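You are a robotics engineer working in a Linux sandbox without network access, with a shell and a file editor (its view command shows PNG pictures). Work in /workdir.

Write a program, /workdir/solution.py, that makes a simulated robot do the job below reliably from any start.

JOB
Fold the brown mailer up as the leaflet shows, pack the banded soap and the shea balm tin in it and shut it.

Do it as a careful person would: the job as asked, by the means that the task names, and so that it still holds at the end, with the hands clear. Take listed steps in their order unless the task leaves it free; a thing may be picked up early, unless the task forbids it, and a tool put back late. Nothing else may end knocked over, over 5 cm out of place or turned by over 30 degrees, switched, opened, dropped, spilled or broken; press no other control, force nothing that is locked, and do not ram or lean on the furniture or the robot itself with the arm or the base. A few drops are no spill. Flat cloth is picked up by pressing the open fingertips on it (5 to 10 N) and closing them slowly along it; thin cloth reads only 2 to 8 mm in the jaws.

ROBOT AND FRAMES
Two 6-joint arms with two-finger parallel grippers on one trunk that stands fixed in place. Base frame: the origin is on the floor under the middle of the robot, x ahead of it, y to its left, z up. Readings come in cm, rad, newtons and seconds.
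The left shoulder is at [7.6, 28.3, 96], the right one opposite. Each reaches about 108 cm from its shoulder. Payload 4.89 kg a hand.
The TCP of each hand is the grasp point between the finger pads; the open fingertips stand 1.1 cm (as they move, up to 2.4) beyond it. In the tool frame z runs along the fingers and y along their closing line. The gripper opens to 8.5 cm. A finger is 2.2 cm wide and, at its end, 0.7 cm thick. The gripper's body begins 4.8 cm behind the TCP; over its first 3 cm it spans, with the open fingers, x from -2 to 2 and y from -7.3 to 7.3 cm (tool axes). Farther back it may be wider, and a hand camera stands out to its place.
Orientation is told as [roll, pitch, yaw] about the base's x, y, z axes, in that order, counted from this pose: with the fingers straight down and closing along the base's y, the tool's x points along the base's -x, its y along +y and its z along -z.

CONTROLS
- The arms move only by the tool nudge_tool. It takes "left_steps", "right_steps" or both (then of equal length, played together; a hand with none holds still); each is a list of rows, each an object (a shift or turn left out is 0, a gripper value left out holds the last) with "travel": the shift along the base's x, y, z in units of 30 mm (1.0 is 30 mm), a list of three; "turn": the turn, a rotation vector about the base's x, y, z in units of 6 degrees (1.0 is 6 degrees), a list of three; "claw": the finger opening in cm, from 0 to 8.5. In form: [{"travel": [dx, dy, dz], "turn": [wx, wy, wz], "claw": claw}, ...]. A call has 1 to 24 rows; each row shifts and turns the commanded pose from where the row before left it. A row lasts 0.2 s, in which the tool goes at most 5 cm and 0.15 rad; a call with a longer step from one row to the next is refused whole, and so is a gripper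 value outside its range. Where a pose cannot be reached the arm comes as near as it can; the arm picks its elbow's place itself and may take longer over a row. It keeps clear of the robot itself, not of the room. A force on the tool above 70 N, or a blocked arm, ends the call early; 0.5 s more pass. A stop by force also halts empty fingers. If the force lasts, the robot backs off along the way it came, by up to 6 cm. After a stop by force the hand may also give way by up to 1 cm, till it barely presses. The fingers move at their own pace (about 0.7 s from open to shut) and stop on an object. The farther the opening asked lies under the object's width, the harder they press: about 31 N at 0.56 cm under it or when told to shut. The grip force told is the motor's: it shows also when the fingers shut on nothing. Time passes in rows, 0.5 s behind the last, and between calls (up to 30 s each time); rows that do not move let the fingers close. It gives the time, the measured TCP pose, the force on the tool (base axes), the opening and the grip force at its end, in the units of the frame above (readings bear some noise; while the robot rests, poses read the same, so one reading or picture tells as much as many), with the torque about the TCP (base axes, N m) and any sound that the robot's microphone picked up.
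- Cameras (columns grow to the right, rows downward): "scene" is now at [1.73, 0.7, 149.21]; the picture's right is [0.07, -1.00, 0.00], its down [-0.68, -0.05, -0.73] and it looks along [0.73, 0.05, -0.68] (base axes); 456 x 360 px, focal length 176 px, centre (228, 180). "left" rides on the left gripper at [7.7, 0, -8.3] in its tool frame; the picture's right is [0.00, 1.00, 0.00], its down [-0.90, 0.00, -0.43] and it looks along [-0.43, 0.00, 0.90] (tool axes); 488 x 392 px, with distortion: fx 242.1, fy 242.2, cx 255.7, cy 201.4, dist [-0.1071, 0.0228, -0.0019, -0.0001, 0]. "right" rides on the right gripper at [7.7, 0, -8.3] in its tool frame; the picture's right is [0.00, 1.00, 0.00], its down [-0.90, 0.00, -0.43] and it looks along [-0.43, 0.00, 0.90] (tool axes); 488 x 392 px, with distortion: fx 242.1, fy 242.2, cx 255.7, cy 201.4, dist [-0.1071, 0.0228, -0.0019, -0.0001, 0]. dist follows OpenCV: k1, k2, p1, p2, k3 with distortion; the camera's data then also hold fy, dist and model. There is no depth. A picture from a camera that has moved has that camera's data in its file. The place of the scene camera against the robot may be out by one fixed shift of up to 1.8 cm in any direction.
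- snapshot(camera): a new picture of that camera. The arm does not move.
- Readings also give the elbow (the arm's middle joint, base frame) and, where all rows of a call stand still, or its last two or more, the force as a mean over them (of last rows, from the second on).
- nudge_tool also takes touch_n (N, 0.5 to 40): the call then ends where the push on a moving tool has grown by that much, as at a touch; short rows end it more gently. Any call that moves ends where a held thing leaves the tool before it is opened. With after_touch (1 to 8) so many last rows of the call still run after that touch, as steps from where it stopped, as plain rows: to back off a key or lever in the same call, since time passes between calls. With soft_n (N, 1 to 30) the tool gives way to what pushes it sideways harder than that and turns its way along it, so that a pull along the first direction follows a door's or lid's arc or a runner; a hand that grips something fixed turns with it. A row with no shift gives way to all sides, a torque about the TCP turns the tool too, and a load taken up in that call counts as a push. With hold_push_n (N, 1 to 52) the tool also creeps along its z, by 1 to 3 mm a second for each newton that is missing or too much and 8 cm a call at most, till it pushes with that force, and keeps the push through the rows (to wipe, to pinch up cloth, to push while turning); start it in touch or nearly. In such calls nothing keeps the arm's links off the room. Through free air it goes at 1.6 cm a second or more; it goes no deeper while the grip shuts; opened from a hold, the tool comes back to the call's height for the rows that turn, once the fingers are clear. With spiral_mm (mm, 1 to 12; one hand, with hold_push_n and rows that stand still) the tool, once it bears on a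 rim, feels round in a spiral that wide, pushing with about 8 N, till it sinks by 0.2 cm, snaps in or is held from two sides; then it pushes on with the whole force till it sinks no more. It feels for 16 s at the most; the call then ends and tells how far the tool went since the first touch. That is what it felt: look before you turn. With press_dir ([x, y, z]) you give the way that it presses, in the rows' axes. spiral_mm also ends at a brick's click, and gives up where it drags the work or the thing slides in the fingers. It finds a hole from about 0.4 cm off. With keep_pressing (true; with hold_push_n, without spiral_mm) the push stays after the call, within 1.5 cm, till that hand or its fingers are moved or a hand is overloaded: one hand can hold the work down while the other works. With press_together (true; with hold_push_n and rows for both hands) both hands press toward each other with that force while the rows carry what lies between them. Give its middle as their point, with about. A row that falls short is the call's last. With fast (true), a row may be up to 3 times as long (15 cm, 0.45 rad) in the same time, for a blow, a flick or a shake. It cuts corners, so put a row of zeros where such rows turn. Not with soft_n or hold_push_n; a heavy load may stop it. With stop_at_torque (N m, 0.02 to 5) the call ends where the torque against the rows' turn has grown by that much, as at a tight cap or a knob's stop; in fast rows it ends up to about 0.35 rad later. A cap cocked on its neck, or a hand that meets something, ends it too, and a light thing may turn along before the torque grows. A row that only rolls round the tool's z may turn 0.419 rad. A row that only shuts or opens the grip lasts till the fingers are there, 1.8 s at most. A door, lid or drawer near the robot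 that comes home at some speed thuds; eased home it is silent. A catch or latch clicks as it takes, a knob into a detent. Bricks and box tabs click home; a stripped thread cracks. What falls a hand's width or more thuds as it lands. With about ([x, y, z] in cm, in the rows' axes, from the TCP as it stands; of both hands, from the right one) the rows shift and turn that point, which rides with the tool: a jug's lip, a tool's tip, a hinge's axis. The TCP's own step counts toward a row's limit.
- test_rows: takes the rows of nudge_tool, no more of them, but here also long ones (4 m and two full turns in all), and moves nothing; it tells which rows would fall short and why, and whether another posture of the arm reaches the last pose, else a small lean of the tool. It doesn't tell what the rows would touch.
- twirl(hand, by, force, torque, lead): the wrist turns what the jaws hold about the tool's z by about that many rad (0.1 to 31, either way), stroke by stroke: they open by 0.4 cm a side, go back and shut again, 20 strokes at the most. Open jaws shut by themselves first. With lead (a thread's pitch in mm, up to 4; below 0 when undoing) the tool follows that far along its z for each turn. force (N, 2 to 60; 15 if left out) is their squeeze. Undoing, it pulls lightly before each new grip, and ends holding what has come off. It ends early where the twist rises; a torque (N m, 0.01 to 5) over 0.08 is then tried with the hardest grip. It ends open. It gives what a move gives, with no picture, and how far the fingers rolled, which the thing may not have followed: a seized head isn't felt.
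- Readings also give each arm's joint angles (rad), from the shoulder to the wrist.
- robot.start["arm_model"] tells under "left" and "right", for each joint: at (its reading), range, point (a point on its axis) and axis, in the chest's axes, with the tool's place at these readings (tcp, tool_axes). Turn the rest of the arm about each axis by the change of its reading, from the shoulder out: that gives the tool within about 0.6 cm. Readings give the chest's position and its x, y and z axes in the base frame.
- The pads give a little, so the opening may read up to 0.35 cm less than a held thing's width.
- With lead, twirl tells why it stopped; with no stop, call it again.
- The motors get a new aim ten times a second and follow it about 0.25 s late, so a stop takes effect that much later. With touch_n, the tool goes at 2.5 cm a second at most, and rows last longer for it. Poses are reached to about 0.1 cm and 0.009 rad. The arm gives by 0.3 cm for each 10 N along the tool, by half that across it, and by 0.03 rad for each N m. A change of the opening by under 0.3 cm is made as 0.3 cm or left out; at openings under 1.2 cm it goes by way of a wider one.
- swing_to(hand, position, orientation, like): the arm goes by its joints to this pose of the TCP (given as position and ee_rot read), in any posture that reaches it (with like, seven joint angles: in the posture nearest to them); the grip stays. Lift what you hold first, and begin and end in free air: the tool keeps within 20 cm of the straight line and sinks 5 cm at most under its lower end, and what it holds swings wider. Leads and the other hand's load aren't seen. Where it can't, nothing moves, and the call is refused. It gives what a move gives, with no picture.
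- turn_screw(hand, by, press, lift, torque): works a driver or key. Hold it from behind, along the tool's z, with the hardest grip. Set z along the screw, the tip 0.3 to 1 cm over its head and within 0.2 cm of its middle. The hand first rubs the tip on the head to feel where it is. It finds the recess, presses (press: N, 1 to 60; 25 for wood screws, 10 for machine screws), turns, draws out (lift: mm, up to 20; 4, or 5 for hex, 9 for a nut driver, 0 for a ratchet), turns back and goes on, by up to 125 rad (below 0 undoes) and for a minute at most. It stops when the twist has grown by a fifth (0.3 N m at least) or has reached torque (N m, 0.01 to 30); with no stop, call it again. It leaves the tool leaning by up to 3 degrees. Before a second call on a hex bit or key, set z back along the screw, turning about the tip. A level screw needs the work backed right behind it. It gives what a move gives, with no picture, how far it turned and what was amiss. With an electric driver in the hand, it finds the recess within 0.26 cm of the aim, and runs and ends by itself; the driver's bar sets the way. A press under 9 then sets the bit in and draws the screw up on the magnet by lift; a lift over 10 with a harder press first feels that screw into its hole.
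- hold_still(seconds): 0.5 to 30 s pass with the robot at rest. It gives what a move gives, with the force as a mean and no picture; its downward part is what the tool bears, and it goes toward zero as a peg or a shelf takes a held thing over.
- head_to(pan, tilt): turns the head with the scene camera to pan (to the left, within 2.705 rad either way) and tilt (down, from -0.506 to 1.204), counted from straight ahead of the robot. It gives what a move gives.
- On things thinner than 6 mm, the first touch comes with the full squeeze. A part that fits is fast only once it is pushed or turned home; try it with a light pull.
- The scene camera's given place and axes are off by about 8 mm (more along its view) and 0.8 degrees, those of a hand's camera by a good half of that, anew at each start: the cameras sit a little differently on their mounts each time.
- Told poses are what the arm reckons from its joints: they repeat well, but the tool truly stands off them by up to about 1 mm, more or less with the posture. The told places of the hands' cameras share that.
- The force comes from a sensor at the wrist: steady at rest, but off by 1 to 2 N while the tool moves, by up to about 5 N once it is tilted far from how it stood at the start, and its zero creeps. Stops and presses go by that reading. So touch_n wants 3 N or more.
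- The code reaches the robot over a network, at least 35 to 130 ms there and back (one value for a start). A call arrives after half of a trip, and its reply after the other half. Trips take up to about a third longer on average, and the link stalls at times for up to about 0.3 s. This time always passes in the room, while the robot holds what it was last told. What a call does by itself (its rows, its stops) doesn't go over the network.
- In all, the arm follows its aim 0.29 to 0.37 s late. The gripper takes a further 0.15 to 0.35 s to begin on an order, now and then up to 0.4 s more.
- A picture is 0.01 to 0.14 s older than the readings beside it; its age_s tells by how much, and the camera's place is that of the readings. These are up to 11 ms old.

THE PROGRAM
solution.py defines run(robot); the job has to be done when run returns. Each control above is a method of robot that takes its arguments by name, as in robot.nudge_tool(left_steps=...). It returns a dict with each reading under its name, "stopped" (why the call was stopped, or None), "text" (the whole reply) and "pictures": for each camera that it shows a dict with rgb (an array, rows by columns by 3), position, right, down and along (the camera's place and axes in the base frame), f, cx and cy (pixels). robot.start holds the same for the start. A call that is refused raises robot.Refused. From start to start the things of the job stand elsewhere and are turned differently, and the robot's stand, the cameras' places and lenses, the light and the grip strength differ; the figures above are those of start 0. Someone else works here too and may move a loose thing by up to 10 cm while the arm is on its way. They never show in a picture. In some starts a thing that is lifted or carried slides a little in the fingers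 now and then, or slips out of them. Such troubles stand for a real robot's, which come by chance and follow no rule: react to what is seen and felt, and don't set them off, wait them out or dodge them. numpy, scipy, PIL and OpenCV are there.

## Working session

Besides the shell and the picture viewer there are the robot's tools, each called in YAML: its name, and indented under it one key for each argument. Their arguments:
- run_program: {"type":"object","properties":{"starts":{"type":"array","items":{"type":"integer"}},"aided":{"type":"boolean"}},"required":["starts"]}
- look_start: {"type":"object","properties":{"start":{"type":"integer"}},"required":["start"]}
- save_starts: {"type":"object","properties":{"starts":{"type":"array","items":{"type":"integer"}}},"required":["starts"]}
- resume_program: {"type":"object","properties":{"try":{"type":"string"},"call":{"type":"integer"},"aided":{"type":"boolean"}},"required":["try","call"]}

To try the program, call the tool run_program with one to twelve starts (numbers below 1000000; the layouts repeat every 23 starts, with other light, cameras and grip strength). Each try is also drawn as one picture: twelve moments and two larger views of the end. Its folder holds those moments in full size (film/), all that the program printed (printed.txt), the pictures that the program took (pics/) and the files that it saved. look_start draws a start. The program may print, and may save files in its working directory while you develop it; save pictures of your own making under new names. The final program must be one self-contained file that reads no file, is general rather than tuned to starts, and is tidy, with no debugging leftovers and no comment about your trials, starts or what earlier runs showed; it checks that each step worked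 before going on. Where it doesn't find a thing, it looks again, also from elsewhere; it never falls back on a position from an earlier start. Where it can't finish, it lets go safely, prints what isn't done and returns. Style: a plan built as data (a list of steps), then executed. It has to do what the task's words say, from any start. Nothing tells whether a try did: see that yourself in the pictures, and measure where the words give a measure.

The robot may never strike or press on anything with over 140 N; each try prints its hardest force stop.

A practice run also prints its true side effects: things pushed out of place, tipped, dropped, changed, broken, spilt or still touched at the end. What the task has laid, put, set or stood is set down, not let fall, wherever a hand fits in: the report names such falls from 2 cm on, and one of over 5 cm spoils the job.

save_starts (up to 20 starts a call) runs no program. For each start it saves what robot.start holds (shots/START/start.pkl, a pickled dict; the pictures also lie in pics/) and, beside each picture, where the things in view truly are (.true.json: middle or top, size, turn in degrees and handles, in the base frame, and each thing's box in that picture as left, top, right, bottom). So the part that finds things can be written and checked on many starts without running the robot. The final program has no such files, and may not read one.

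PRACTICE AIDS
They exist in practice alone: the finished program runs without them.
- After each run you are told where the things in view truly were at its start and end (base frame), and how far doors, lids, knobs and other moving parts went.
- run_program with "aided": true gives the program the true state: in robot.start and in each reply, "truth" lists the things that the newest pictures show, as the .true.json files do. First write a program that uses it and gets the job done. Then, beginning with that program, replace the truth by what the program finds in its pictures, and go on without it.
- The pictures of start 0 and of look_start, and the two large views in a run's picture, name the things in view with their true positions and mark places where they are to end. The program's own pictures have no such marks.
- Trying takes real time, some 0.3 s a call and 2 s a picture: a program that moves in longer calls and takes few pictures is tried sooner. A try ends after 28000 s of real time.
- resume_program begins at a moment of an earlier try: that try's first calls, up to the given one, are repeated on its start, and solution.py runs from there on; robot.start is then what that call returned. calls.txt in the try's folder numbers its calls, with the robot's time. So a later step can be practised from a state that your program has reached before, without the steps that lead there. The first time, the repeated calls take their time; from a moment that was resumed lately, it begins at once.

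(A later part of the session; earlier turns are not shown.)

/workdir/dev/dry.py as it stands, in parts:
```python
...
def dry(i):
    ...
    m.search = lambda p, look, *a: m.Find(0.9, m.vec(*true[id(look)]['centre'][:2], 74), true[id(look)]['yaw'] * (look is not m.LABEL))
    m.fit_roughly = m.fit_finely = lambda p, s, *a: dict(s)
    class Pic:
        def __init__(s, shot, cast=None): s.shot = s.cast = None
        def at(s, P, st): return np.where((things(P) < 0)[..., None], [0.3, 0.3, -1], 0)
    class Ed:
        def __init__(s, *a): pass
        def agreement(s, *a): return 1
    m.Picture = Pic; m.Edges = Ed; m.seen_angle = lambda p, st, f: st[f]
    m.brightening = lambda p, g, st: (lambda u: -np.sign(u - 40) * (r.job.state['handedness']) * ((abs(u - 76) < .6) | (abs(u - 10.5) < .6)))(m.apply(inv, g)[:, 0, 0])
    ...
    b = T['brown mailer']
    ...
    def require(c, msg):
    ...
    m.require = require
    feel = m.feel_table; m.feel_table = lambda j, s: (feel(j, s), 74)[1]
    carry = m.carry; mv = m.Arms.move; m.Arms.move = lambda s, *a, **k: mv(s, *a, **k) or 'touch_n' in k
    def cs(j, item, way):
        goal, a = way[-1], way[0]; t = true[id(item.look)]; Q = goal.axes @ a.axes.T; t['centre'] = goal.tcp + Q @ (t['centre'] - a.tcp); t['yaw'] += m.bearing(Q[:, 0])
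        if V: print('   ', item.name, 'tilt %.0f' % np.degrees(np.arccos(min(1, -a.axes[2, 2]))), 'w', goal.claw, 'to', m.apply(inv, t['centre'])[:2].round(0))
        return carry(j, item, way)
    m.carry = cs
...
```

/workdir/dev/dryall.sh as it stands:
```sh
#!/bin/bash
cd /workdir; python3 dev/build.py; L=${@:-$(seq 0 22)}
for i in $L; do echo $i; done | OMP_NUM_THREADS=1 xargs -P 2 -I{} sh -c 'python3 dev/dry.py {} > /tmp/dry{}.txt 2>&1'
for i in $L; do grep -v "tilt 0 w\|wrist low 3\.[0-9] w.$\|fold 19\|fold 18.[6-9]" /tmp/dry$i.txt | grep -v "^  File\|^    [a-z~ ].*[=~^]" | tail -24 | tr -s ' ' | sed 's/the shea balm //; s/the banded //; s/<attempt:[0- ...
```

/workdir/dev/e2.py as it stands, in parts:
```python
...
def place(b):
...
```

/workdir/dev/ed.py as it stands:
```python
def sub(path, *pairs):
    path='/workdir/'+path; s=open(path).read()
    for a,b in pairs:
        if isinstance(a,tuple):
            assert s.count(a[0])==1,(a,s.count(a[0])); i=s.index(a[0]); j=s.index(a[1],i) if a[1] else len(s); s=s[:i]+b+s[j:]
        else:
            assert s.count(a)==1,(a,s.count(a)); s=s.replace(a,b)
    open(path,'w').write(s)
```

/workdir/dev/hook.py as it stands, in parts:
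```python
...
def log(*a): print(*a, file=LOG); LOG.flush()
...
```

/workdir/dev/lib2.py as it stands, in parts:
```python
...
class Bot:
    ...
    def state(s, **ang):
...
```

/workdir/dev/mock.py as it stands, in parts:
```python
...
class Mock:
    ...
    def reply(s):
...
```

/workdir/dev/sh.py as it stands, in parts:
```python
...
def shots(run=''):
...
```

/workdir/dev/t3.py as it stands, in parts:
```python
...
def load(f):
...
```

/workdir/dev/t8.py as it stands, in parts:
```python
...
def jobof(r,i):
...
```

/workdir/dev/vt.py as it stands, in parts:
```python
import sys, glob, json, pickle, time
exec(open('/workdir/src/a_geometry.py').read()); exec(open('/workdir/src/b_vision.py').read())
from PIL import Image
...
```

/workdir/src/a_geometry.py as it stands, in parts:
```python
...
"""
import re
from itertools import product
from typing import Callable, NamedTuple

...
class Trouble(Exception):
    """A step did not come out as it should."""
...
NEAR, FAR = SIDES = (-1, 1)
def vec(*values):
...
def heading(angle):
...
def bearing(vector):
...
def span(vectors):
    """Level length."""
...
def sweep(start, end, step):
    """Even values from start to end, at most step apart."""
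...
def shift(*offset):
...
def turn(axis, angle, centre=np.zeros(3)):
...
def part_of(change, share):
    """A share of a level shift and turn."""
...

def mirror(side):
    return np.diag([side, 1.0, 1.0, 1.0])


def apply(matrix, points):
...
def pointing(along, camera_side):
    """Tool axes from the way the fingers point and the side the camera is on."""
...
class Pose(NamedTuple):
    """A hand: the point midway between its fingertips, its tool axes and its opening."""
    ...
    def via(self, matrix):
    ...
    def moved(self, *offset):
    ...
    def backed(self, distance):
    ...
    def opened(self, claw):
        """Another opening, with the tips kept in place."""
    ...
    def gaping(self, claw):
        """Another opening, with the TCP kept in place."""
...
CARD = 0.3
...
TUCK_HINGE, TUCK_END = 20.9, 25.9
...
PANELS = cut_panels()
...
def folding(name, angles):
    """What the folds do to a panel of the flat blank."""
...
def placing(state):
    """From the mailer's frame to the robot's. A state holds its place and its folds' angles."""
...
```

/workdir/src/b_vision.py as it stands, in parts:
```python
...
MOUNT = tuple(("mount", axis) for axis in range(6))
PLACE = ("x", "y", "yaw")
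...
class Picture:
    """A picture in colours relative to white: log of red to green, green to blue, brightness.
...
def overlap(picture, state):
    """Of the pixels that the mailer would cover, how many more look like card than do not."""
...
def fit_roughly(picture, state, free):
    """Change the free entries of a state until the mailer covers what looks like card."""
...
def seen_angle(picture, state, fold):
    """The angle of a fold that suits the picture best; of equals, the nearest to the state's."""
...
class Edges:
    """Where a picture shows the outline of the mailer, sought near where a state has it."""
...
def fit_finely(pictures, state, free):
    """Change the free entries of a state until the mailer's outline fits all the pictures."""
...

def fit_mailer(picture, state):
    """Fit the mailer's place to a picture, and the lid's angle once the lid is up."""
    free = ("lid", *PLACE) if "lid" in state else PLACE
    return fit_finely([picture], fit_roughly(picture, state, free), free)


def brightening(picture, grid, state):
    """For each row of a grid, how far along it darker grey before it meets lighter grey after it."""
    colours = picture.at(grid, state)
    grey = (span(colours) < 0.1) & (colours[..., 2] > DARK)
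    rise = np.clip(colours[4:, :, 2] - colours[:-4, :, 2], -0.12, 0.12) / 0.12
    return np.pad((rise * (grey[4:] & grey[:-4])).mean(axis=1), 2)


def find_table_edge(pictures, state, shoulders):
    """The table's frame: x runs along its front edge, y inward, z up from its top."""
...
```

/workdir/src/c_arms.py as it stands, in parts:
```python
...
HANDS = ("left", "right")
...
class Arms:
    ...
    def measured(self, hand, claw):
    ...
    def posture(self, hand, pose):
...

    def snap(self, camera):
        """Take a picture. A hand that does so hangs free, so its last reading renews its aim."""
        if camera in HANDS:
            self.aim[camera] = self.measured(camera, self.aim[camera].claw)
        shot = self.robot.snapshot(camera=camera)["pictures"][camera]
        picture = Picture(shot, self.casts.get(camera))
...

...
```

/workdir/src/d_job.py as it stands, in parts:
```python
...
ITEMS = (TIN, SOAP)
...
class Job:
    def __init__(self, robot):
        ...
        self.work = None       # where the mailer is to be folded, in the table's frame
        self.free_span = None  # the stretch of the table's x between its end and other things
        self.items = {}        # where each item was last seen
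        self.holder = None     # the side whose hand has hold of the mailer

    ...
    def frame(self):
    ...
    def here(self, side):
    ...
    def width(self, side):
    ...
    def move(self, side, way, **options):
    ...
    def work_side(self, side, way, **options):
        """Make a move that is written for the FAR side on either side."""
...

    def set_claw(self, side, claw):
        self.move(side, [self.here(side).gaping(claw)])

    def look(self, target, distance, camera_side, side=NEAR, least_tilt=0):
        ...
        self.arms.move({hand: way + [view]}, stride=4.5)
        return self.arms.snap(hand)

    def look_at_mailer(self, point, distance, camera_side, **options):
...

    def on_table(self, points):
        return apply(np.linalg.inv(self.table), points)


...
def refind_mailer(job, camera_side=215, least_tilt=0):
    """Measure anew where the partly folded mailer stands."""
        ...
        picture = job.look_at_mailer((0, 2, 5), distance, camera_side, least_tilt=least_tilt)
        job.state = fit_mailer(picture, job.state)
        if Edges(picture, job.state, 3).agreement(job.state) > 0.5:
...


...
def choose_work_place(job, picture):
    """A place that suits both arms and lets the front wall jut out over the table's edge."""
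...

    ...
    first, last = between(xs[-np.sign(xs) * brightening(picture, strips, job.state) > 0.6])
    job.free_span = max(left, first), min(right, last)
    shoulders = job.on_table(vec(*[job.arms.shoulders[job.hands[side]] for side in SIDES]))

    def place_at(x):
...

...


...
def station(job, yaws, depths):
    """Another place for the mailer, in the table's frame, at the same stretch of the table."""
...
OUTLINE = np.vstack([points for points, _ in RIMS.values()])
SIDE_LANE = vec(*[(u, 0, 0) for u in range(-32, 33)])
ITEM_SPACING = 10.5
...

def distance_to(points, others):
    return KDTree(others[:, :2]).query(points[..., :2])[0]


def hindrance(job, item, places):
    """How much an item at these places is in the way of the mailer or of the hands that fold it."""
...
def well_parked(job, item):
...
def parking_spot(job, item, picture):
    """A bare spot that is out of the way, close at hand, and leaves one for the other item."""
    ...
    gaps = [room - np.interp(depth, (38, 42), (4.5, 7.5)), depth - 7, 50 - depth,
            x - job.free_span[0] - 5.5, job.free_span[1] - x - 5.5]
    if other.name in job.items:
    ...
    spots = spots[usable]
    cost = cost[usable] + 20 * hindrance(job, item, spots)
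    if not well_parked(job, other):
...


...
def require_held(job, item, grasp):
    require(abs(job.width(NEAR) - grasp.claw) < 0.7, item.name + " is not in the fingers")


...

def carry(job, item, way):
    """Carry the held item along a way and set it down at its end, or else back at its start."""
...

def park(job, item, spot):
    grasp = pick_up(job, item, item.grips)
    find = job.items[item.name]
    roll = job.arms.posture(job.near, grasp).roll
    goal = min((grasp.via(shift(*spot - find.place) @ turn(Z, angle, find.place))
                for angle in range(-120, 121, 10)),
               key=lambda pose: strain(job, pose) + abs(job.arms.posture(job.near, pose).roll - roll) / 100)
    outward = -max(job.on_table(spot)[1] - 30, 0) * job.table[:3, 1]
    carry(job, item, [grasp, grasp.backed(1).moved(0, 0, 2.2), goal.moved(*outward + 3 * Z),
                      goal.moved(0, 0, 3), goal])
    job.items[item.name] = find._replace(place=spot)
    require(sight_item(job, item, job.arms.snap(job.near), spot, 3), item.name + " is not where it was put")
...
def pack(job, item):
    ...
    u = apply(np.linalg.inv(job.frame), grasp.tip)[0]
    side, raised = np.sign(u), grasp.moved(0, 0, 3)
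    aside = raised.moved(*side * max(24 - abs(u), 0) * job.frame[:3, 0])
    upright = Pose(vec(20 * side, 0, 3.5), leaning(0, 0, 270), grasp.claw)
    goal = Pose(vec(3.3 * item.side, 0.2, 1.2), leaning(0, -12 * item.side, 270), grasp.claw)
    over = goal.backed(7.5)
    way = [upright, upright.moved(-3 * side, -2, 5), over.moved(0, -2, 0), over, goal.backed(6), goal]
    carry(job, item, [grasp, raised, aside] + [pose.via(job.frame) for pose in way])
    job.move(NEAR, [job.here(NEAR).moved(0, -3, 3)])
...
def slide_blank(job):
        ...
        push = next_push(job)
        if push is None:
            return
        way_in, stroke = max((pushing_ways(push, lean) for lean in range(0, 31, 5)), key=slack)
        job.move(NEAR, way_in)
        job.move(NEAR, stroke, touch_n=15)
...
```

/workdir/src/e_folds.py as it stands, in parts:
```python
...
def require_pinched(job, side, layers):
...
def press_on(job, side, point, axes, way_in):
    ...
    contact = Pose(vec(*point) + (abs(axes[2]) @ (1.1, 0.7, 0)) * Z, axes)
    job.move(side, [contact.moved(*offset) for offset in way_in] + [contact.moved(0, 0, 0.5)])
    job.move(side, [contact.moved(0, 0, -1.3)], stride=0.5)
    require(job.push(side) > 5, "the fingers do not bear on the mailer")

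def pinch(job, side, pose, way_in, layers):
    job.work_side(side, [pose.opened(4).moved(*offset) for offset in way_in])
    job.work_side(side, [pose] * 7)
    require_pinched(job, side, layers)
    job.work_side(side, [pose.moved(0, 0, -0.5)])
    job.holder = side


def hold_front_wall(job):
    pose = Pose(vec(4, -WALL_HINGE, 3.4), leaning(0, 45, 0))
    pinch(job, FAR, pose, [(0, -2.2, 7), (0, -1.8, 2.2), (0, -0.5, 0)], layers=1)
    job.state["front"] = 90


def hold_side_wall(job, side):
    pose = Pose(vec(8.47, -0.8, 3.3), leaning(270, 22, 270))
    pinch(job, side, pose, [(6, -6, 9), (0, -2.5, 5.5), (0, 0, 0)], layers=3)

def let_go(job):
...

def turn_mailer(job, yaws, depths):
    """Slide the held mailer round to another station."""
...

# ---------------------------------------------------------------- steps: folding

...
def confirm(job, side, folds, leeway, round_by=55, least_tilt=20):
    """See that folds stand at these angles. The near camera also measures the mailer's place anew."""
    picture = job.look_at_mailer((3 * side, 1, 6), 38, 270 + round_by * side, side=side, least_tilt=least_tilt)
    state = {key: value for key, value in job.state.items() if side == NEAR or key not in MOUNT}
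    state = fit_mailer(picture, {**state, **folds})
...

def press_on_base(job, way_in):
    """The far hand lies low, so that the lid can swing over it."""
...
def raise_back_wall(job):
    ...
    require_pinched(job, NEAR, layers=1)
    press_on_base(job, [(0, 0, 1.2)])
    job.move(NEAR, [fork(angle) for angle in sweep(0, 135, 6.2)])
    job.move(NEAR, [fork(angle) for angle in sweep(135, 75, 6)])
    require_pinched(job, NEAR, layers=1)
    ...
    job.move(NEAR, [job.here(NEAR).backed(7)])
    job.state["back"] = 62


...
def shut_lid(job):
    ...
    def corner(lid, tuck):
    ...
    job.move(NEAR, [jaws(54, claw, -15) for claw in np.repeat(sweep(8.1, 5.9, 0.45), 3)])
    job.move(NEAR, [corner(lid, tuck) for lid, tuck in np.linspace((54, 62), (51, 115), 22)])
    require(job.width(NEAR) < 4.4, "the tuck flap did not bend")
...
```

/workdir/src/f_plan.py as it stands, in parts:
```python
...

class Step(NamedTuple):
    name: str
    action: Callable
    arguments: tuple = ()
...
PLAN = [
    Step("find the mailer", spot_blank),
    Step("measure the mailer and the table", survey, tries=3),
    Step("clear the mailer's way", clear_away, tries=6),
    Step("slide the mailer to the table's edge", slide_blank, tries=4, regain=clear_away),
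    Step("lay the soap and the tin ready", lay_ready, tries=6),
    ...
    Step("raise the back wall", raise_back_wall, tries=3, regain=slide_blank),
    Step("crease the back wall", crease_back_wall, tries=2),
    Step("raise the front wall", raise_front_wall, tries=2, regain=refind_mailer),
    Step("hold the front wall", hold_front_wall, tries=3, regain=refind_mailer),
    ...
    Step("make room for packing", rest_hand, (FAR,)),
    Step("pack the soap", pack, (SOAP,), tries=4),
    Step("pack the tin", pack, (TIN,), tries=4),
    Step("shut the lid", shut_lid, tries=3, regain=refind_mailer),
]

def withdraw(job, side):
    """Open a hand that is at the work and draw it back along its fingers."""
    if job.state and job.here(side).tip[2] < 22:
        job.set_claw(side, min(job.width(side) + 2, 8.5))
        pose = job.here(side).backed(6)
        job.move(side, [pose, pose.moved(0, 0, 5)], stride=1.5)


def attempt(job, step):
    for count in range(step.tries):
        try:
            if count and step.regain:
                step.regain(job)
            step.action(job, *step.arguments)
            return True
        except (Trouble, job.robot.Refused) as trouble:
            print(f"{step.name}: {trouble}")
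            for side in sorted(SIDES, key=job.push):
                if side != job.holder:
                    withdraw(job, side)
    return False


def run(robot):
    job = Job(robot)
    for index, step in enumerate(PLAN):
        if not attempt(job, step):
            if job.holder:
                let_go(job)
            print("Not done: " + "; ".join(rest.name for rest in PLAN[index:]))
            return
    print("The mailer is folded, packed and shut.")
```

View /workdir/v/a.png

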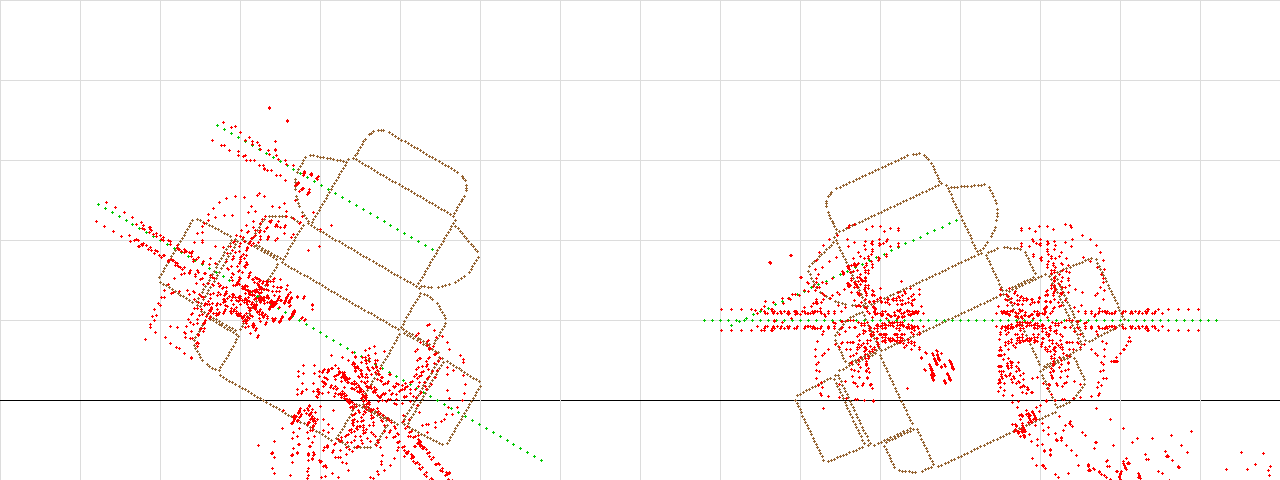

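```bash
cd /workdir && cat > /tmp/e.py <<'E'
exec(open('dev/ed.py').read())
sub('src/d_job.py',
('''        self.free_span = None  # the stretch of the table's x between its end and other things
''','''        self.top_span = None   # the stretch of the table's x that is known to have a top
        self.free_span = None  # the part of that stretch which other things leave free
'''),
('''    job.free_span = max(left, first), min(right, last)
''','''    job.free_span = max(left, first), min(right, last)
    job.top_span = first if first > left + 4 else left - 7, last if last < right - 4 else right + 7
'''),
('x - job.free_span[0] - 5.5, job.free_span[1] - x - 5.5]','x - job.top_span[0] - 5.5, job.top_span[1] - x - 5.5]'),
(('SIDE_LANE = ','\n\ndef distance_to'),'''SIDE_LANE = vec(*product(range(-32, 33), [0], [0]), *product((-18, 18), range(-10, 11), [0]))
WING_LANE = vec(*product(range(-24, 8), (16, 20), [0]))
ITEM_SPACING, CARRY_HEIGHT = 9.5, 3.6
'''),
(('    outward = -max(job.on_table(spot)','    job.items[item.name] = find._replace'),'''    x, depth, _ = job.on_table(spot)
    gateway = apply(job.table, vec(np.clip(x, *job.free_span + vec(5.5, -5.5)), min(depth, 30), 0))
    over = goal.moved(0, 0, CARRY_HEIGHT)
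    raised = grasp.backed(1).moved(0, 0, CARRY_HEIGHT - 1)
    carry(job, item, [grasp, raised, over.moved(*gateway - spot), over, goal])
'''))
E
python3 /tmp/e.py; LEAF=17 V=1 dev/dryall.sh | sed 's/ push [^|]*|//g; s/calls.*//; s/tilt //g; s/ guard right #[78][^|]*|//g'
```

```text
 soap 25 w 5.0 to [ 9. 42.]|dry 0 left 238 
 tin 30 w 4.6 to [30. 32.]| soap 15 w 6.6 to [19. 30.]|dry 1 left 245 
 tin 10 w 4.6 to [21. 32.]| soap 45 w 5.0 to [17. 17.]|#112 roll_side:1310: left item 0.7 |dry 2 left 246 
 tin 15 w 4.6 to [15. 31.]| soap 5 w 6.6 to [ 8. 42.]|dry 3 left 248 
 tin 5 w 4.6 to [33. 32.]| soap 10 w 5.0 to [22. 30.]| guard left #235 6 [-1. 7. 21.] slack -2|dry 4 left 246 
 tin 15 w 4.6 to [18. 32.]| soap 30 w 5.0 to [ 8. 42.]|dry 5 left 240 
 tin 5 w 4.6 to [22. 32.]| soap 5 w 5.0 to [13. 38.]|dry 6 left 247 
 tin 20 w 4.6 to [17. 33.]| soap 45 w 5.0 to [ 8. 42.]|#39 carry:973<cs:40: left q6 2.1 |dry 7 left 244 
 tin 25 w 4.6 to [17. 32.]| soap 20 w 6.6 to [ 9. 42.]|dry 8 left 243 
 soap 45 w 5.0 to [ 8. 42.]|dry 9 left 239 
 tin 5 w 4.6 to [27. 32.]| soap 35 w 6.6 to [17. 34.]|dry 10 left 243 
 tin 20 w 4.6 to [21. 32.]| soap 35 w 5.0 to [ 9. 42.]|#39 carry:973<cs:40: left q6 2.0 |dry 11 left 240 
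#65 press_on:1139<press_on_base:1203: left wrist low 2.5 w1|#71 press_on:1139<press_on_base:1203: left wrist low 2.5 w1|dry 12 right 235 
 tin 25 w 4.6 to [15. 36.]| soap 30 w 6.6 to [ 8. 46.]|#39 carry:973<cs:40: left q6 -1.2 |#40 carry:973<cs:40: left q6 -1.2 |dry 13 left 254 
 tin 20 w 4.6 to [22. 33.]| soap 25 w 5.0 to [ 9. 42.]|dry 14 left 243 
 soap 35 w 6.6 to [20. 30.]|dry 15 left 237 
 tin 45 w 4.6 to [18. 32.]| soap 40 w 6.6 to [ 9. 42.]|dry 16 left 241 
 tin 15 w 4.6 to [25. 33.]| soap 5 w 6.6 to [15. 32.]|dry 17 left 243 
 tin 5 w 4.6 to [28. 32.]| soap 5 w 5.0 to [18. 34.]|dry 18 left 237 
 tin 25 w 4.6 to [18. 32.]| soap 25 w 5.0 to [ 8. 42.]|dry 19 left 243 
 tin 30 w 4.6 to [17. 33.]| soap 15 w 5.0 to [ 8. 42.]|dry 20 left 254 
 guard right #92 4 [-9. 8. 11.] slack 64| guard right #92 6 [-9. 7. 11.] slack 64| guard right #92 6 [-9. 6. 12.] slack 64| guard right #93 6 [-9. 6. 12.] slack 64| guard right #93 6 [-9. 7. 11.] slack 64|#108 raise_front_wall:1275: left plate 1.8 w2|dry 21 right 262 
 tin 15 w 4.6 to [27. 33.]| soap 10 w 5.0 to [17. 31.]|dry 22 left 241 
```

```bash
cd /workdir; cat dev/t6.py | head -20; cat > /tmp/e.py <<'E'
exec(open('dev/ed.py').read())
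sub('src/d_job.py',
('''    roll = job.arms.posture(job.near, grasp).roll
    goal''','''    roll = np.clip(job.arms.posture(job.near, grasp).roll, -140, 140)
    goal'''),
('20 * hindrance','30 * hindrance'),
('grasp.moved(0, 0, 3)\n','grasp.moved(0, 0, CARRY_HEIGHT)\n'),
('vec(20 * side, 0, 3.5)','vec(20 * side, 0, 4)'),('upright.moved(-3 * side, -2, 5)','upright.moved(-3 * side, -2, 4.5)'))
E
python3 /tmp/e.py
cat > dev/t9.py <<'E'
"""refit from a displaced belief"""
__name__='x'
exec(open('/workdir/dev/t6.py').read())
import time
rng=np.random.default_rng(0)
for r in sys.argv[1:]:
    for s in shots(r):
        w=[x.split(':')[0] for x in s['who']]; T=s['truth']; st=s['state']; side=NEAR if s['near'] else FAR
        if w[1] not in ('confirm','refind_mailer') or 'brown mailer' not in T or side==FAR: continue
        folds={'crease_back_wall':{'back':96},'raise_front_wall':{'front':72,'back':93},'fold_ears':{('front ear',side):90,('back ear',side):90,'back':88},'fold_wing':{('wing',side):93},'fold_tuck':{'lid':-25,'tuck':60},'shut_lid':{'lid':90,'tuck':90}}.get(w[2],{})
        p=Picture(s['shot']); b=fit_mailer(p,{**st,**folds}); o=[]; t=time.time()
        for k in range(6):
            d=rng.uniform(6,10)*heading(60*k+rng.uniform(0,60)); c=fit_mailer(p,{**b,'x':b['x']+d[0],'y':b['y']+d[1],'yaw':b['yaw']+rng.uniform(-20,20)})
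            e=np.hypot(c['x']-b['x'],c['y']-b['y'])+abs(c['yaw']-b['yaw'])*.15+abs(c['lid']-b['lid'])*.05
            o.append('ok' if e<.5 else '%.1f/%.2f'%(e,Edges(p,c,3).agreement(c)))
        print(r[-2:],s['n'],w[2][:12],'agr %.2f'%Edges(p,b,3).agreement(b),*o,'%.1fs'%((time.time()-t)/6))
E
python3 dev/t9.py 050_start16 050_start21
```

```text
"""fit error on saved confirm/refind shots: t6.py RUN..."""
exec(open('/workdir/dev/sh.py').read())
NAMES={'front':'front wall','back':'back wall','lid':'lid','tuck':'tuck flap'}
def off(st,T):
    m=T['brown mailer']; return vec(*apply(np.linalg.inv(placing(st)),vec(*m['centre']))[:2],(m['yaw']-st['yaw']+180)%360-180)
if __name__=='__main__':
  ims=[];nm=[]
  for r in sys.argv[1:]:
    for s in shots(r):
        if not s['who'][1].startswith('refind_mailer') or 'brown mailer' not in s['truth']: continue
        p=Picture(s['shot']); st=s['state']; a=fit_roughly(p,st,PLACE); b=fit_finely([p],a,PLACE); e=Edges(p,b,3)
        print(r,s['n'],off(st,s['truth']),off(a,s['truth']),off(b,s['truth']),'agr %.2f'%e.agreement(b),e.found.sum(),e.visible.sum())
        if len(ims)<3: ims+=[overlay(p,b)[150:650,200:800],np.uint8(127+127*cv2.resize(p.card,None,fx=2,fy=2))[::-1,::-1][150:650,200:800]]
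  sheet(ims,4,.65)
16 71 crease_back_ agr 0.95 ok ok ok 4.2/0.70 4.2/0.70 ok 0.5s
16 79 raise_front_ agr 0.94 ok ok ok 4.0/0.69 4.0/0.69 ok 0.6s
16 91 fold_ears agr 0.90 ok ok ok 3.5/0.46 3.5/0.46 ok 0.5s
16 163 fold_wing agr 0.92 ok ok ok ok ok ok 0.4s
16 171 fold_tuck agr 0.87 ok 18.0/0.35 ok ok ok ok 0.5s
16 177 lies_inside agr 0.95 ok ok 5.6/0.76 5.6/0.76 ok ok 0.6s
16 190 lies_inside agr 0.94 4.5/0.67 ok ok ok ok 11.7/0.66 0.6s
16 192 lies_inside agr 0.93 8.8/0.71 ok 5.6/0.76 ok ok 11.7/0.83 0.6s
16 205 lies_inside agr 0.94 4.3/0.68 5.5/0.66 ok 5.6/0.74 ok 5.6/0.66 0.6s
16 220 shut_lid agr 0.89 ok ok ok ok ok ok 0.5s
21 98 crease_back_ agr 0.98 8.6/0.27 ok ok ok ok ok 0.6s
21 106 raise_front_ agr 0.79 ok ok ok ok 6.5/0.12 3.2/0.39 0.6s
21 119 fold_ears agr 0.93 12.9/0.15 ok 2.2/0.54 ok ok ok 0.6s
21 189 fold_wing agr 0.84 ok ok ok ok ok ok 0.7s
21 197 fold_tuck agr 0.85 4.6/0.70 4.6/0.70 4.6/0.70 ok ok ok 0.6s
21 203 lies_inside agr 0.79 ok ok ok 5.4/0.59 ok ok 0.7s
21 217 lies_inside agr 0.82 6.7/0.55 ok 5.4/0.59 5.4/0.60 4.0/0.62 7.1/0.58 0.7s
21 219 lies_inside agr 0.81 6.8/0.54 ok 5.4/0.55 ok ok 7.0/0.56 0.5s
21 233 lies_inside agr 0.81 7.5/0.54 ok 5.4/0.60 5.4/0.60 6.9/0.58 ok 0.6s
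21 240 attempt agr 0.83 7.4/0.57 ok ok 6.4/0.54 ok 8.1/0.57 0.6s
21 253 attempt agr 0.85 2.7/0.62 ok 3.1/0.58 7.3/0.45 2.1/0.66 2.1/0.69 0.6s
```

```bash
cd /workdir && cat > /tmp/e.py <<'E'
exec(open('dev/ed.py').read())
sub('src/b_vision.py',
(('def fit_mailer','def brightening'),'''def fit_mailer(picture, state):
    """Fit the mailer's place, which may be well off, and the angle of its lid to a picture."""
    def coverage(trial):
        return overlap(picture, trial)

    free, starts = ("lid", *PLACE), [state]
    for lid in (state["lid"], 10, 50):
        shifted = [{**state, "x": state["x"] + x, "y": state["y"] + y, "lid": lid}
                   for x, y in product(range(-12, 13, 3), repeat=2)]
        starts.append(fit_roughly(picture, max(shifted, key=coverage), PLACE))
    fits = [fit_finely([picture], fit_roughly(picture, start, free), free) for start in starts]
    return max(fits, key=lambda fit: coverage(fit) * Edges(picture, fit, 3).agreement(fit))


'''))
sub('src/e_folds.py',('    job.state["back"] = 62\n','    job.state.update(back=62, lid=0)\n'))
E
python3 /tmp/e.py; python3 dev/t9.py 050_start16 050_start21 | grep -v "ok ok ok ok ok ok"; python3 dev/t7.py 050_start16 050_start21 050_start12
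```

```text
Still running in the background as job /tmp/bash_jobs.1000/7481d5997abc (pid 9052).
```

```bash
cat /tmp/bash_jobs.1000/7481d5997abc/stdout /tmp/bash_jobs.1000/7481d5997abc/stderr; nproc
```

```text
050 71 crease_back_ N [-0.06  0.02 -0.05] agr 0.95 L -9/-8 96/96
050 79 raise_front_ N [ 0.01 -0.21  0.49] agr 0.94 L -6/-8 75/75 93/94
050 91 fold_ears N [-0.11  0.02  0.16] agr 0.90 L -9/-8 90/93 90/91 87/88
050 125 fold_ears F [-0.09  0.5  -0.58] agr 0.96 L -7/-8 90/93 90/91 87/89
050 149 fold_wing F [ 0.34  0.28 -0.4 ] agr 0.95 L -8/-9 93/999
050 163 fold_wing N [ 0.11 -0.2   1.8 ] agr 0.92 L -8/-9 93/999
050 171 fold_tuck N [ 0.07 -0.04  0.72] agr 0.90 L -21/-25 -24/-25 54/999
050 177 lies_inside N [-0.03  0.03  0.26] agr 0.95 L -24/-25
050 190 lies_inside N [-0.03 -0.06  0.26] agr 0.94 L -24/-25
050 192 lies_inside N [-0.01  0.05  0.24] agr 0.93 L -24/-25
050 205 lies_inside N [-0.02 -0.03  0.2 ] agr 0.94 L -24/-25
050 220 shut_lid N [-0.01  0.16 -0.1 ] agr 0.89 L 83/90 87/90 90/89
050 98 crease_back_ N [0.01 0.06 0.02] agr 0.98 L -7/-8 96/97
050 106 raise_front_ N [-0.04 -0.03 -0.04] agr 0.79 L -6/-8 75/76 93/95
050 119 fold_ears N [ 0.03  0.02 -0.49] agr 0.93 L -11/-8 90/93 90/89 87/87
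050 152 fold_ears F [ 0.74 -0.19 -0.74] agr 0.85 L -7/-8 90/91 90/94 87/89
050 176 fold_wing F [ 0.27 -0.8   0.15] agr 0.90 L -8/-8 93/999
050 189 fold_wing N [ 0.19  0.14 -1.27] agr 0.84 L -9/-9 93/999
050 197 fold_tuck N [ 0.13  0.09 -0.66] agr 0.85 L -23/-25 -24/-25 60/61
050 203 lies_inside N [-0.01  0.04  0.21] agr 0.79 L -24/-25
050 217 lies_inside N [0.   0.05 0.25] agr 0.82 L -24/-25
050 219 lies_inside N [-0.01  0.01  0.22] agr 0.81 L -24/-25
050 233 lies_inside N [-0.01  0.05  0.24] agr 0.81 L -24/-25
050 240 attempt N [-0.09  0.09  0.45] agr 0.83 L -24/-25
050 253 attempt N [-0.07  0.31 -0.82] agr 0.85 L -2/-2
050 66 crease_back_ N [ 0.02 -0.04  0.2 ] agr 0.98 L 0/-1 96/97
050 74 raise_front_ N [ 0.13 -0.02 -0.18] agr 0.60 L 2/2 6/1 93/90
050 84 raise_front_ N [ 0.18 -0.04 -0.18] agr 0.60 L 2/2 6/1 93/90
2
```

```bash
cd /workdir && cat > /tmp/e.py <<'E'
exec(open('dev/ed.py').read())
sub('src/a_geometry.py',
('def mirror(side):','''def apart(frame, other):
    """How far two level frames differ, at the length of a finger from their origins."""
    change = np.linalg.inv(frame) @ other
    return span(change[:3, 3]) + abs(bearing(change[:, 0])) / 8


def mirror(side):'''),
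('import re\n','import re\nfrom contextlib import suppress\n'))
sub('src/b_vision.py',
(('def fit_mailer','def brightening'),'''def fit_mailer(picture, state, *variants):
    """Fit the mailer's place and its lid's angle to a picture.

    If they come out far from the state's, search widely, also with these other folds."""
    def coverage(trial):
        return overlap(picture, trial)

    def fitted(start):
        free = ("lid", *PLACE)
        return fit_finely([picture], fit_roughly(picture, start, free), free)

    fits = [fitted(state)]
    if apart(placing(state), placing(fits[0])) > 1.2 or abs(fits[0]["lid"] - state["lid"]) > 10:
        for folds in ({}, *variants):
            shifted = [{**state, **folds, "x": state["x"] + x, "y": state["y"] + y}
                       for x, y in product(range(-12, 13, 3), repeat=2)]
            fits.append(fitted(fit_roughly(picture, max(shifted, key=coverage), PLACE)))
    return max(fits, key=lambda fit: coverage(fit) * Edges(picture, fit, 3).agreement(fit))


def has_moved(picture, state):
    """Whether a picture, even a close one, shows the mailer well off a state's place."""
    fit = fit_roughly(picture, state, PLACE)
    gain = overlap(picture, fit) - overlap(picture, state)
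    return apart(placing(state), placing(fit)) > 2 and gain > 0.2 * overlap(picture, fit)


'''))
sub('src/c_arms.py',
('''        """Take a picture. A hand that does so hangs free, so its last reading renews its aim."""
        if camera in HANDS:
            self.aim[camera] = self.measured(camera, self.aim[camera].claw)
''',''),
('''    def snap(self, camera):
''','''    def renew_aim(self, hand):
        """Take the reading of a hand that hangs free for its aim, so that no errors add up."""
        self.aim[hand] = self.measured(hand, self.aim[hand].claw)

    def snap(self, camera):
'''))
sub('src/d_job.py',
('''        self.top_span = None ''','''        self.station = None    # where it was last put, in the table's frame
        self.top_span = None '''),
('''        return self.arms.snap(hand)
''','''        self.arms.renew_aim(hand)
        return self.arms.snap(hand)
'''),
('''    def set_claw(self''','''    def approach(self, side, way):
        """Go along a way that should be clear, and take its last leg gently."""
        self.move(side, way[:-1])
        require(not self.move(side, way[-1:], touch_n=10), "the fingers came down on something")

    def set_claw(self'''),
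('''    def on_table(self, points):''','''    def state_for(self, side):
        """The state that goes with that side's camera; only the near one's mount is measured."""
        return {key: value for key, value in self.state.items() if side == NEAR or key not in MOUNT}

    def sees_unmoved(self, side):
        return not has_moved(self.arms.snap(self.hands[side]), self.state_for(side))

    def at_station(self):
        return self.station is None or apart(self.frame, self.table @ self.station) < 2

    def on_table(self, points):'''),
('fit_mailer(picture, job.state)','fit_mailer(picture, job.state, {"lid": 10}, {"lid": 50})'),
('''        if push is None:
            return
''','''        if push is None:
            job.station = np.linalg.inv(job.table) @ job.frame
            return
'''),
(('def carry(job, item, way):','def park('),'''def carry(job, item, way, all_clear=lambda: True):
    """Carry the held item along a way and set it down at its end, or else back at its start."""
    claw = job.arms.aim[job.near].claw
    for route in (way, way[::-1]):
        _, *stages, goal = [pose.gaping(claw) for pose in route]
        job.arms.move({job.near: stages}, stride=2.5)
        require_held(job, item, way[0])
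        if route is not way or all_clear():
            lowering = {job.near: [goal, goal.moved(0, 0, -0.7)]}
            touched = job.arms.move(lowering, stride=0.45, touch_n=4)
            if touched and job.arms.aim[job.near].tip[2] < goal.tip[2] + 1.8:
                break
    job.set_claw(NEAR, min(way[0].claw + 1.0, 8.5))
    job.arms.move({job.near: [job.arms.aim[job.near].backed(9)]}, stride=2)
    require(route is way, item.name + " found no rest where it was to go")


'''),
('''over.moved(0, -2, 0), over, goal.backed(6), goal]
    carry(job, item, [grasp, raised, aside] + [pose.via(job.frame) for pose in way])''','''over.moved(0, -2, 0), over, goal]
    carry(job, item, [grasp, raised, aside] + [pose.via(job.frame) for pose in way],
          all_clear=lambda: job.sees_unmoved(NEAR))'''))
sub('src/e_folds.py',
('''    job.move(side, [contact.moved(*offset) for offset in way_in] + [contact.moved(0, 0, 0.5)])
''','''    job.approach(side, [contact.moved(*offset) for offset in (*way_in, 0.5 * Z)])
'''),
(('def pinch(job','def hold_front_wall'),'''def pinch(job, side, pose, way_in, layers):
    job.approach(side, [pose.opened(4).moved(*offset).via(mirror(side)) for offset in way_in])
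    job.work_side(side, [pose] * 7)
    require_pinched(job, side, layers)
    require(job.sees_unmoved(side), "the mailer has been moved")
    job.work_side(side, [pose.moved(0, 0, -0.5)])
    job.holder = side


def hold_tuck(job):
    pose = Pose(vec(4.3, TUCK_HINGE + 2.2, CARD / 2), pointing(heading(225), heading(-45)))
    pose = pose.via(folding("tuck", job.state))
    outward = -6 * pose.axes[:, 2]
    pinch(job, NEAR, pose, [outward + (4, -6, 2), outward, 0 * outward], layers=1)


'''),
(('def turn_mailer','# ---------------------------------------------------------------- steps: folding'),'''def draw_to_station(job):
    goal = job.table @ job.station
    change = np.linalg.inv(job.frame) @ goal
    grip, layers = job.here(job.holder), round(job.width(job.holder) / CARD)
    way = [grip.via(part_of(change, share)) for share in sweep(0, 1, 0.17)]
    job.move(job.holder, [pose.moved(0, 0, 0.5) for pose in way] + way[-1:])
    require_pinched(job, job.holder, layers)
    job.state.update(x=goal[0, 3], y=goal[1, 3], yaw=bearing(goal[:, 1]) - 90)


def turn_mailer(job, yaws, depths):
    """Slide the held mailer round to another station."""
    goal = station(job, yaws, depths)
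    if apart(job.frame, job.table @ goal) > 3.5 or apart(job.work, goal) > 1:
        job.station = goal
        draw_to_station(job)


def bring_back(job):
    """Find the partly folded mailer anew and, if it has been moved, draw it back."""
    for _ in range(3):
        refind_mailer(job)
        if job.at_station():
            return
        if ("inner", NEAR) in job.state:
            hold_side_wall(job, NEAR)
        else:
            hold_tuck(job)
        try:
            draw_to_station(job)
        finally:
            let_go(job)
    raise Trouble("the mailer does not come back to its place")


'''),
(('    state = {key: value for key, value in job.state.items() if side','def press_on_base'),'''    before = {fold: job.state.get(fold, 0) for fold in folds}
    state = fit_mailer(picture, {**job.state_for(side), **folds}, before)
    require(Edges(picture, state, 3).agreement(state) > 0.4, "the mailer does not look as it should")
    seen = {fold: seen_angle(picture, {**state, fold: folds[fold]}, fold) for fold in folds}
    right = all(abs(seen[fold] - folds[fold]) <= leeway for fold in folds)
    job.state.update(folds if right else seen, lid=state["lid"])
    if side == NEAR:
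        job.state.update({key: state[key] for key in PLACE})
    require(right, "the fold does not stand as it should")


'''),
('''    press_on_base(job, [(0, 0, 1.2)])
''','''    press_on_base(job, [(0, 0, 1.2)])
    require(job.sees_unmoved(NEAR), "the mailer has been moved")
'''),
('''    job.move(NEAR, [corner(lid, tuck) for lid''','''    require(job.sees_unmoved(NEAR, lid=50), "the mailer has been moved")
    job.move(NEAR, [corner(lid, tuck) for lid'''))
sub('src/d_job.py',('''    def sees_unmoved(self, side):
        return not has_moved(self.arms.snap(self.hands[side]), self.state_for(side))''','''    def sees_unmoved(self, side, **folds):
        return not has_moved(self.arms.snap(self.hands[side]), {**self.state_for(side), **folds})'''))
sub('src/e_folds.py',('''    if apart(job.frame, job.table @ goal) > 3.5 or apart(job.work, goal) > 1:
''','''    if apart(job.work, goal) > 1:
'''))
s=open('src/f_plan.py').read().replace('regain=refind_mailer','regain=bring_back').replace('crease_back_wall, tries=2)','crease_back_wall, tries=3, regain=bring_back)').replace('raise_front_wall, tries=2','raise_front_wall, tries=3').replace(',), tries=4)',',), tries=5, regain=bring_back)').replace('shut_lid, tries=3','shut_lid, tries=4')
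open('src/f_plan.py','w').write(s)
sub('src/f_plan.py',
(('def withdraw',None),'''def withdraw(job, side):
    """Set down what a hand at the work bears, open it and draw it back along its fingers."""
    if not job.state or job.here(side).tip[2] > 22:
        return
    with suppress(Trouble, job.robot.Refused):
        if job.width(side) > max(job.here(side).claw + 0.8, 4):
            job.move(side, [job.here(side).moved(0, 0, -job.here(side).tip[2])], touch_n=4)
        job.set_claw(side, min(job.width(side) + 2, 8.5))
        pose = job.here(side).backed(6)
        job.move(side, [pose, pose.moved(0, 0, 5)], stride=1.5)


def attempt(job, step):
    for count in range(step.tries):
        try:
            if step.regain and (count or not job.at_station()):
                step.regain(job)
            step.action(job, *step.arguments)
            return True
        except (Trouble, job.robot.Refused) as trouble:
            print(f"{step.name}: {trouble}")
            for side in sorted(SIDES, key=job.push):
                if side != job.holder:
                    withdraw(job, side)
    return False


def run(robot):
    job = Job(robot)
    for index, step in enumerate(PLAN):
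        if not attempt(job, step):
            if job.holder:
                withdraw(job, job.holder)
            print("Not done: " + "; ".join(rest.name for rest in PLAN[index:]))
            return
    print("The mailer is folded, packed and shut.")
'''),
('''class Step(NamedTuple):
''','''class Step(NamedTuple):
    """Before another try, or if the mailer is off its station, regain sets things to rights."""
'''))
sub('dev/dry.py',('    m.Picture = Pic;','    m.has_moved = lambda *a: False; m.overlap = lambda *a: 1; m.Picture = Pic;'),
("or 'touch_n' in k","or k.get('touch_n') == 4"))
E
python3 /tmp/e.py; cat > dev/both.py <<'E'

_su = Job.sees_unmoved
def sees_unmoved(job, side, **folds):
    r = _su(job, side, **folds); log('UNMOVED', r)
    if sys._getframe(1).f_code.co_name in ('pinch', 'shut_lid'): job.arms.snap(job.hands[-side])
    t = {x['name']: x for x in job.arms.reply['truth']}.get('brown mailer')
    return t is None or span(vec(*t['centre']) - job.frame[:3, 3]) < 2
Job.sees_unmoved = sees_unmoved
E
dev/dryall.sh 4 13 21 12; python3 dev/build.py extra=dev/both.py
```

```text
Traceback (most recent call last):| FOOT = []; dry(int(i)); np.save(f'/tmp/foot{i}.npy', FOOT)| m.run(r); print('dry', i, r.job.near, r.n, 'calls %.0f s' % r.o['clock'], 'shoulders', *m.apply(np.linalg.inv(r.job.table @ r.job.work), m.vec(*r.job.arms.shoulders.values()))[:, :2].round())| if not attempt(job, step): log('FAILED'); break| step.action(job, *step.arguments)| carry(job, item, [grasp, raised, aside] + [pose.via(job.frame) for pose in way],|TypeError: dry.<locals>.cs() got an unexpected keyword argument 'all_clear'|
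Traceback (most recent call last):| FOOT = []; dry(int(i)); np.save(f'/tmp/foot{i}.npy', FOOT)| m.run(r); print('dry', i, r.job.near, r.n, 'calls %.0f s' % r.o['clock'], 'shoulders', *m.apply(np.linalg.inv(r.job.table @ r.job.work), m.vec(*r.job.arms.shoulders.values()))[:, :2].round())| if not attempt(job, step): log('FAILED'); break| step.action(job, *step.arguments)| carry(job, item, [grasp, raised, aside] + [pose.via(job.frame) for pose in way],|TypeError: dry.<locals>.cs() got an unexpected keyword argument 'all_clear'|
#66 press_on:1189<press_on_base:1285: left wrist low 2.5 w1|#74 press_on:1189<press_on_base:1285: left wrist low 2.5 w1|Traceback (most recent call last):| FOOT = []; dry(int(i)); np.save(f'/tmp/foot{i}.npy', FOOT)| m.run(r); print('dry', i, r.job.near, r.n, 'calls %.0f s' % r.o['clock'], 'shoulders', *m.apply(np.linalg.inv(r.job.table @ r.job.work), m.vec(*r.job.arms.shoulders.values()))[:, :2].round())| if not attempt(job, step): log('FAILED'); break| step.action(job, *step.arguments)| carry(job, item, [grasp, raised, aside] + [pose.via(job.frame) for pose in way],|TypeError: dry.<locals>.cs() got an unexpected keyword argument 'all_clear'|
```

```bash
cd /workdir && cat > /tmp/e.py <<'E'
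exec(open('dev/ed.py').read())
sub('dev/dry.py',('def cs(j, item, way):','def cs(j, item, way, **k):'),('return carry(j, item, way)','return carry(j, item, way, **k)'))
sub('dev/dryall.sh',('python3 dev/build.py;','python3 dev/build.py $X;'))
sub('src/e_folds.py',('    if apart(job.work, goal) > 1:\n','    if abs(bearing(goal[:, 0]) - bearing(job.station[:, 0])) > 8:\n'))
sub('src/f_plan.py',('''        if job.width(side) > max(job.here(side).claw + 0.8, 4):
            job.move(side, [job.here(side).moved(0, 0, -job.here(side).tip[2])], touch_n=4)
''','''        if side == NEAR and job.carrying:
            job.carrying = False
            job.move(side, [job.here(side).moved(0, 0, -job.here(side).tip[2])], touch_n=4)
'''))
sub('src/d_job.py',
('''        self.holder = None ''','''        self.carrying = False  # whether the near hand has an item
        self.holder = None '''),
('''    require(abs(job.width(NEAR) - grasp.claw) < 0.7, item.name + " is not in the fingers")
''','''    job.carrying = job.width(NEAR) > grasp.claw - 0.7
    require(abs(job.width(NEAR) - grasp.claw) < 0.7, item.name + " is not in the fingers")
'''),
('''    job.set_claw(NEAR, min(way[0].claw + 1.0, 8.5))
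''','''    job.set_claw(NEAR, min(way[0].claw + 1.0, 8.5))
    job.carrying = False
'''))
E
python3 /tmp/e.py; cat > dev/away.py <<'E'

_att = attempt
AWAY = {'crease the back wall': (3, 6, 12), 'raise the front wall': (6, 3, -10), 'hold the front wall': (-4, 5, 10), 'hold the far side': (5, 5, 10), 'shut the lid': (5, -3, -12)}
def attempt(job, step):
    if step.name in AWAY:
        x, y, a = AWAY[step.name]; home = job.station
        for side in SIDES: withdraw(job, side)
        job.station = shift(x, y, 0) @ home @ turn(Z, a); log('AWAY'); bring_back(job); job.station = home; log('BACK')
    return _att(job, step)
E
dev/dryall.sh 4 21 | sed 's/ guard right #8[^|]*|//g';  X=extra=dev/away.py dev/dryall.sh 4 16 21
```

```text
 guard left #248 6 [-1. 7. 21.] slack -2|dry 4 left 260 calls 489 s shoulders [-46. -64.] [ 36. -86.]|
#99 raise_front_wall:1361: left plate 1.8 w2|dry 21 right 263 calls 503 s shoulders [ 44. -67.] [-32. -32.]|
#365 draw_to_station:1236<bring_back:1260: left item 0.4 |#366 let_go:1225<bring_back:1262: left item 0.8 |#367 let_go:1226<bring_back:1262: left item 0.9 |#374 approach:726<pinch:1197: left item 0.9 |#375 pinch:1198<hold_side_wall:1220: left item 0.9 |#377 pinch:1201<hold_side_wall:1220: left item 0.4 |#378 draw_to_station:1236<bring_back:1260: left item 0.9 | guard left #388 6 [-1. 7. 21.] slack -2|dry 4 left 400 calls 682 s shoulders [-46. -64.] [ 36. -86.]|
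#355 approach:726<pinch:1197: left item 1.0 |#359 draw_to_station:1236<bring_back:1260: left item 0.4 |#360 let_go:1225<bring_back:1262: left item 0.8 |#361 let_go:1226<bring_back:1262: left item 0.9 |#368 approach:726<pinch:1197: left item 0.9 |#369 pinch:1198<hold_side_wall:1220: left item 0.9 |#371 pinch:1201<hold_side_wall:1220: left item 0.4 |#372 draw_to_station:1236<bring_back:1260: left item 0.9 |#374 let_go:1226<bring_back:1262: left item 1.0 |dry 16 left 394 calls 675 s shoulders [-44. -57.] [ 37. -79.]|
 guard right #81 4 [-9. 8. 11.] slack 64| guard right #81 6 [-9. 7. 11.] slack 64| guard right #81 6 [-9. 6. 12.] slack 64| guard right #82 6 [-9. 6. 12.] slack 64| guard right #82 6 [-9. 7. 11.] slack 64|#88 withdraw:1552: left plate 1.9 w2|#157 raise_front_wall:1361: left plate 1.8 w2|#364 approach:726<pinch:1197: right item 1.0 |#368 draw_to_station:1236<bring_back:1260: right item 0.9 |#369 let_go:1225<bring_back:1262: right item 1.0 |#378 pinch:1198<hold_side_wall:1220: right item 1.0 |#380 pinch:1201<hold_side_wall:1220: right item 1.0 |#381 draw_to_station:1236<bring_back:1260: right item 0.9 |#383 let_go:1226<bring_back:1262: right item 1.0 |dry 21 right 403 calls 696 s shoulders [ 44. -67.] [-32. -32.]|
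```

```bash
cd /workdir && cat > /tmp/e.py <<'E'
exec(open('dev/ed.py').read())
sub('src/e_folds.py',('''def hold_side_wall(job, side):
    pose = Pose(vec(8.47, -0.8, 3.3)''','''def hold_side_wall(job, side, height=3.3):
    pose = Pose(vec(8.47, -0.8, height)'''),('            hold_side_wall(job, NEAR)\n','            hold_side_wall(job, NEAR, height=4.1)\n'))
E
python3 /tmp/e.py; cat > /tmp/t.py <<'E'
__name__='x'
exec(open('/workdir/dev/t8.py').read())
for r in ('050_start13','050_start16','050_start4','048_start7','050_start21','050_start12'):
    j=jobof(r,2); S=shots(r); c=Picture(S[0]['shot']).cast; p=Picture([s for s in S if s['who'][1].startswith('overview')][0]['shot'],c)
    choose_work_place(j,p); o=[]
    for it in ITEMS:
        pl=j.items[it.name].place; sp=parking_spot(j,it,p); o+=[it.name[-4:],j.on_table(pl)[:2].round(),bool(well_parked(j,it)),'->',j.on_table(sp)[:2].round(),hindrance(j,it,sp).round(1)]
        if not well_parked(j,it): j.items[it.name]=j.items[it.name]._replace(place=sp)
    print(r,vec(*j.free_span),vec(*j.top_span),*o)
j=jobof('050_start16',7); s=[s for s in shots('050_start16') if s['n']==79][0]; p=Picture(s['shot']); j.look_at_mailer=lambda *a,**k:p
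confirm(j,NEAR,{'front':72,'back':93},18); print({k:round(v,1) for k,v in j.state.items() if k in PANELS}, has_moved(p,j.state), has_moved(p,{**j.state,'x':j.state['x']+5}))
j=jobof('050_start12',7); s=[s for s in shots('050_start12') if s['n']==74][0]; p=Picture(s['shot']); j.look_at_mailer=lambda *a,**k:p
try: confirm(j,NEAR,{'front':72,'back':93},18)
except Trouble as t: print(t,{k:round(v,1) for k,v in j.state.items() if k in PANELS})
E
python3 /tmp/t.py; cat dev/both.py dev/away.py | sed "s/    if step.name in AWAY:/    if step.name in AWAY and np.allclose(job.robot.start['left_position'], $(python3 -c "import pickle;print(list(map(float,pickle.load(open('shots/16/start.pkl','rb'))['left_position'])))"), atol=.3):/" > /tmp/x.py; grep allclose /tmp/x.py; python3 dev/build.py extra=/tmp/x.py
```

```text
050_start13 [-22.5  40.5] [-32.5  40.5]  tin [24. 31.] False -> [-27.  45.] 0.0 soap [34.  9.] False -> [-20.  38.] 0.0
050_start16 [-28.5  34.5] [-38.5  34.5]  tin [24. 31.] False -> [-23.  32.] 0.0 soap [27. 16.] False -> [-26.  41.] 0.0
050_start4 [-41.  22.] [-51.  22.]  tin [ 7. 23.] False -> [-21.  32.] 0.0 soap [15. 14.] False -> [-30.  36.] 0.0
048_start7 [-24.5  38.5] [-34.5  38.5]  tin [28. 15.] False -> [-19.  33.] 0.0 soap [31. 24.] False -> [-20.  43.] 0.0
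050_start21 [-44.5  19. ] [-44.5  28.5]  tin [-24.  20.] False -> [-39.  36.] 0.0 soap [-37.  26.] False -> [-29.  37.] 0.5
050_start12 [-34.5  28.5] [-34.5  38.5]  tin [-23.  29.] True -> [-28.  21.] 0.0 soap [-29.   4.] False -> [-29.  22.] 0.2
{'back': 93, 'lid': np.float64(-6.4), ('wing', -1): 8, ('back ear', -1): -44, ('back ear', 1): -44, 'front': 72} False True
the fold does not stand as it should {'back': 96, 'lid': np.float64(-2.0), ('wing', -1): 8, ('back ear', -1): -44, ('back ear', 1): -44, 'front': 6}
    if step.name in AWAY and np.allclose(job.robot.start['left_position'], [60.47, 36.98, 104.68], atol=.3):
```

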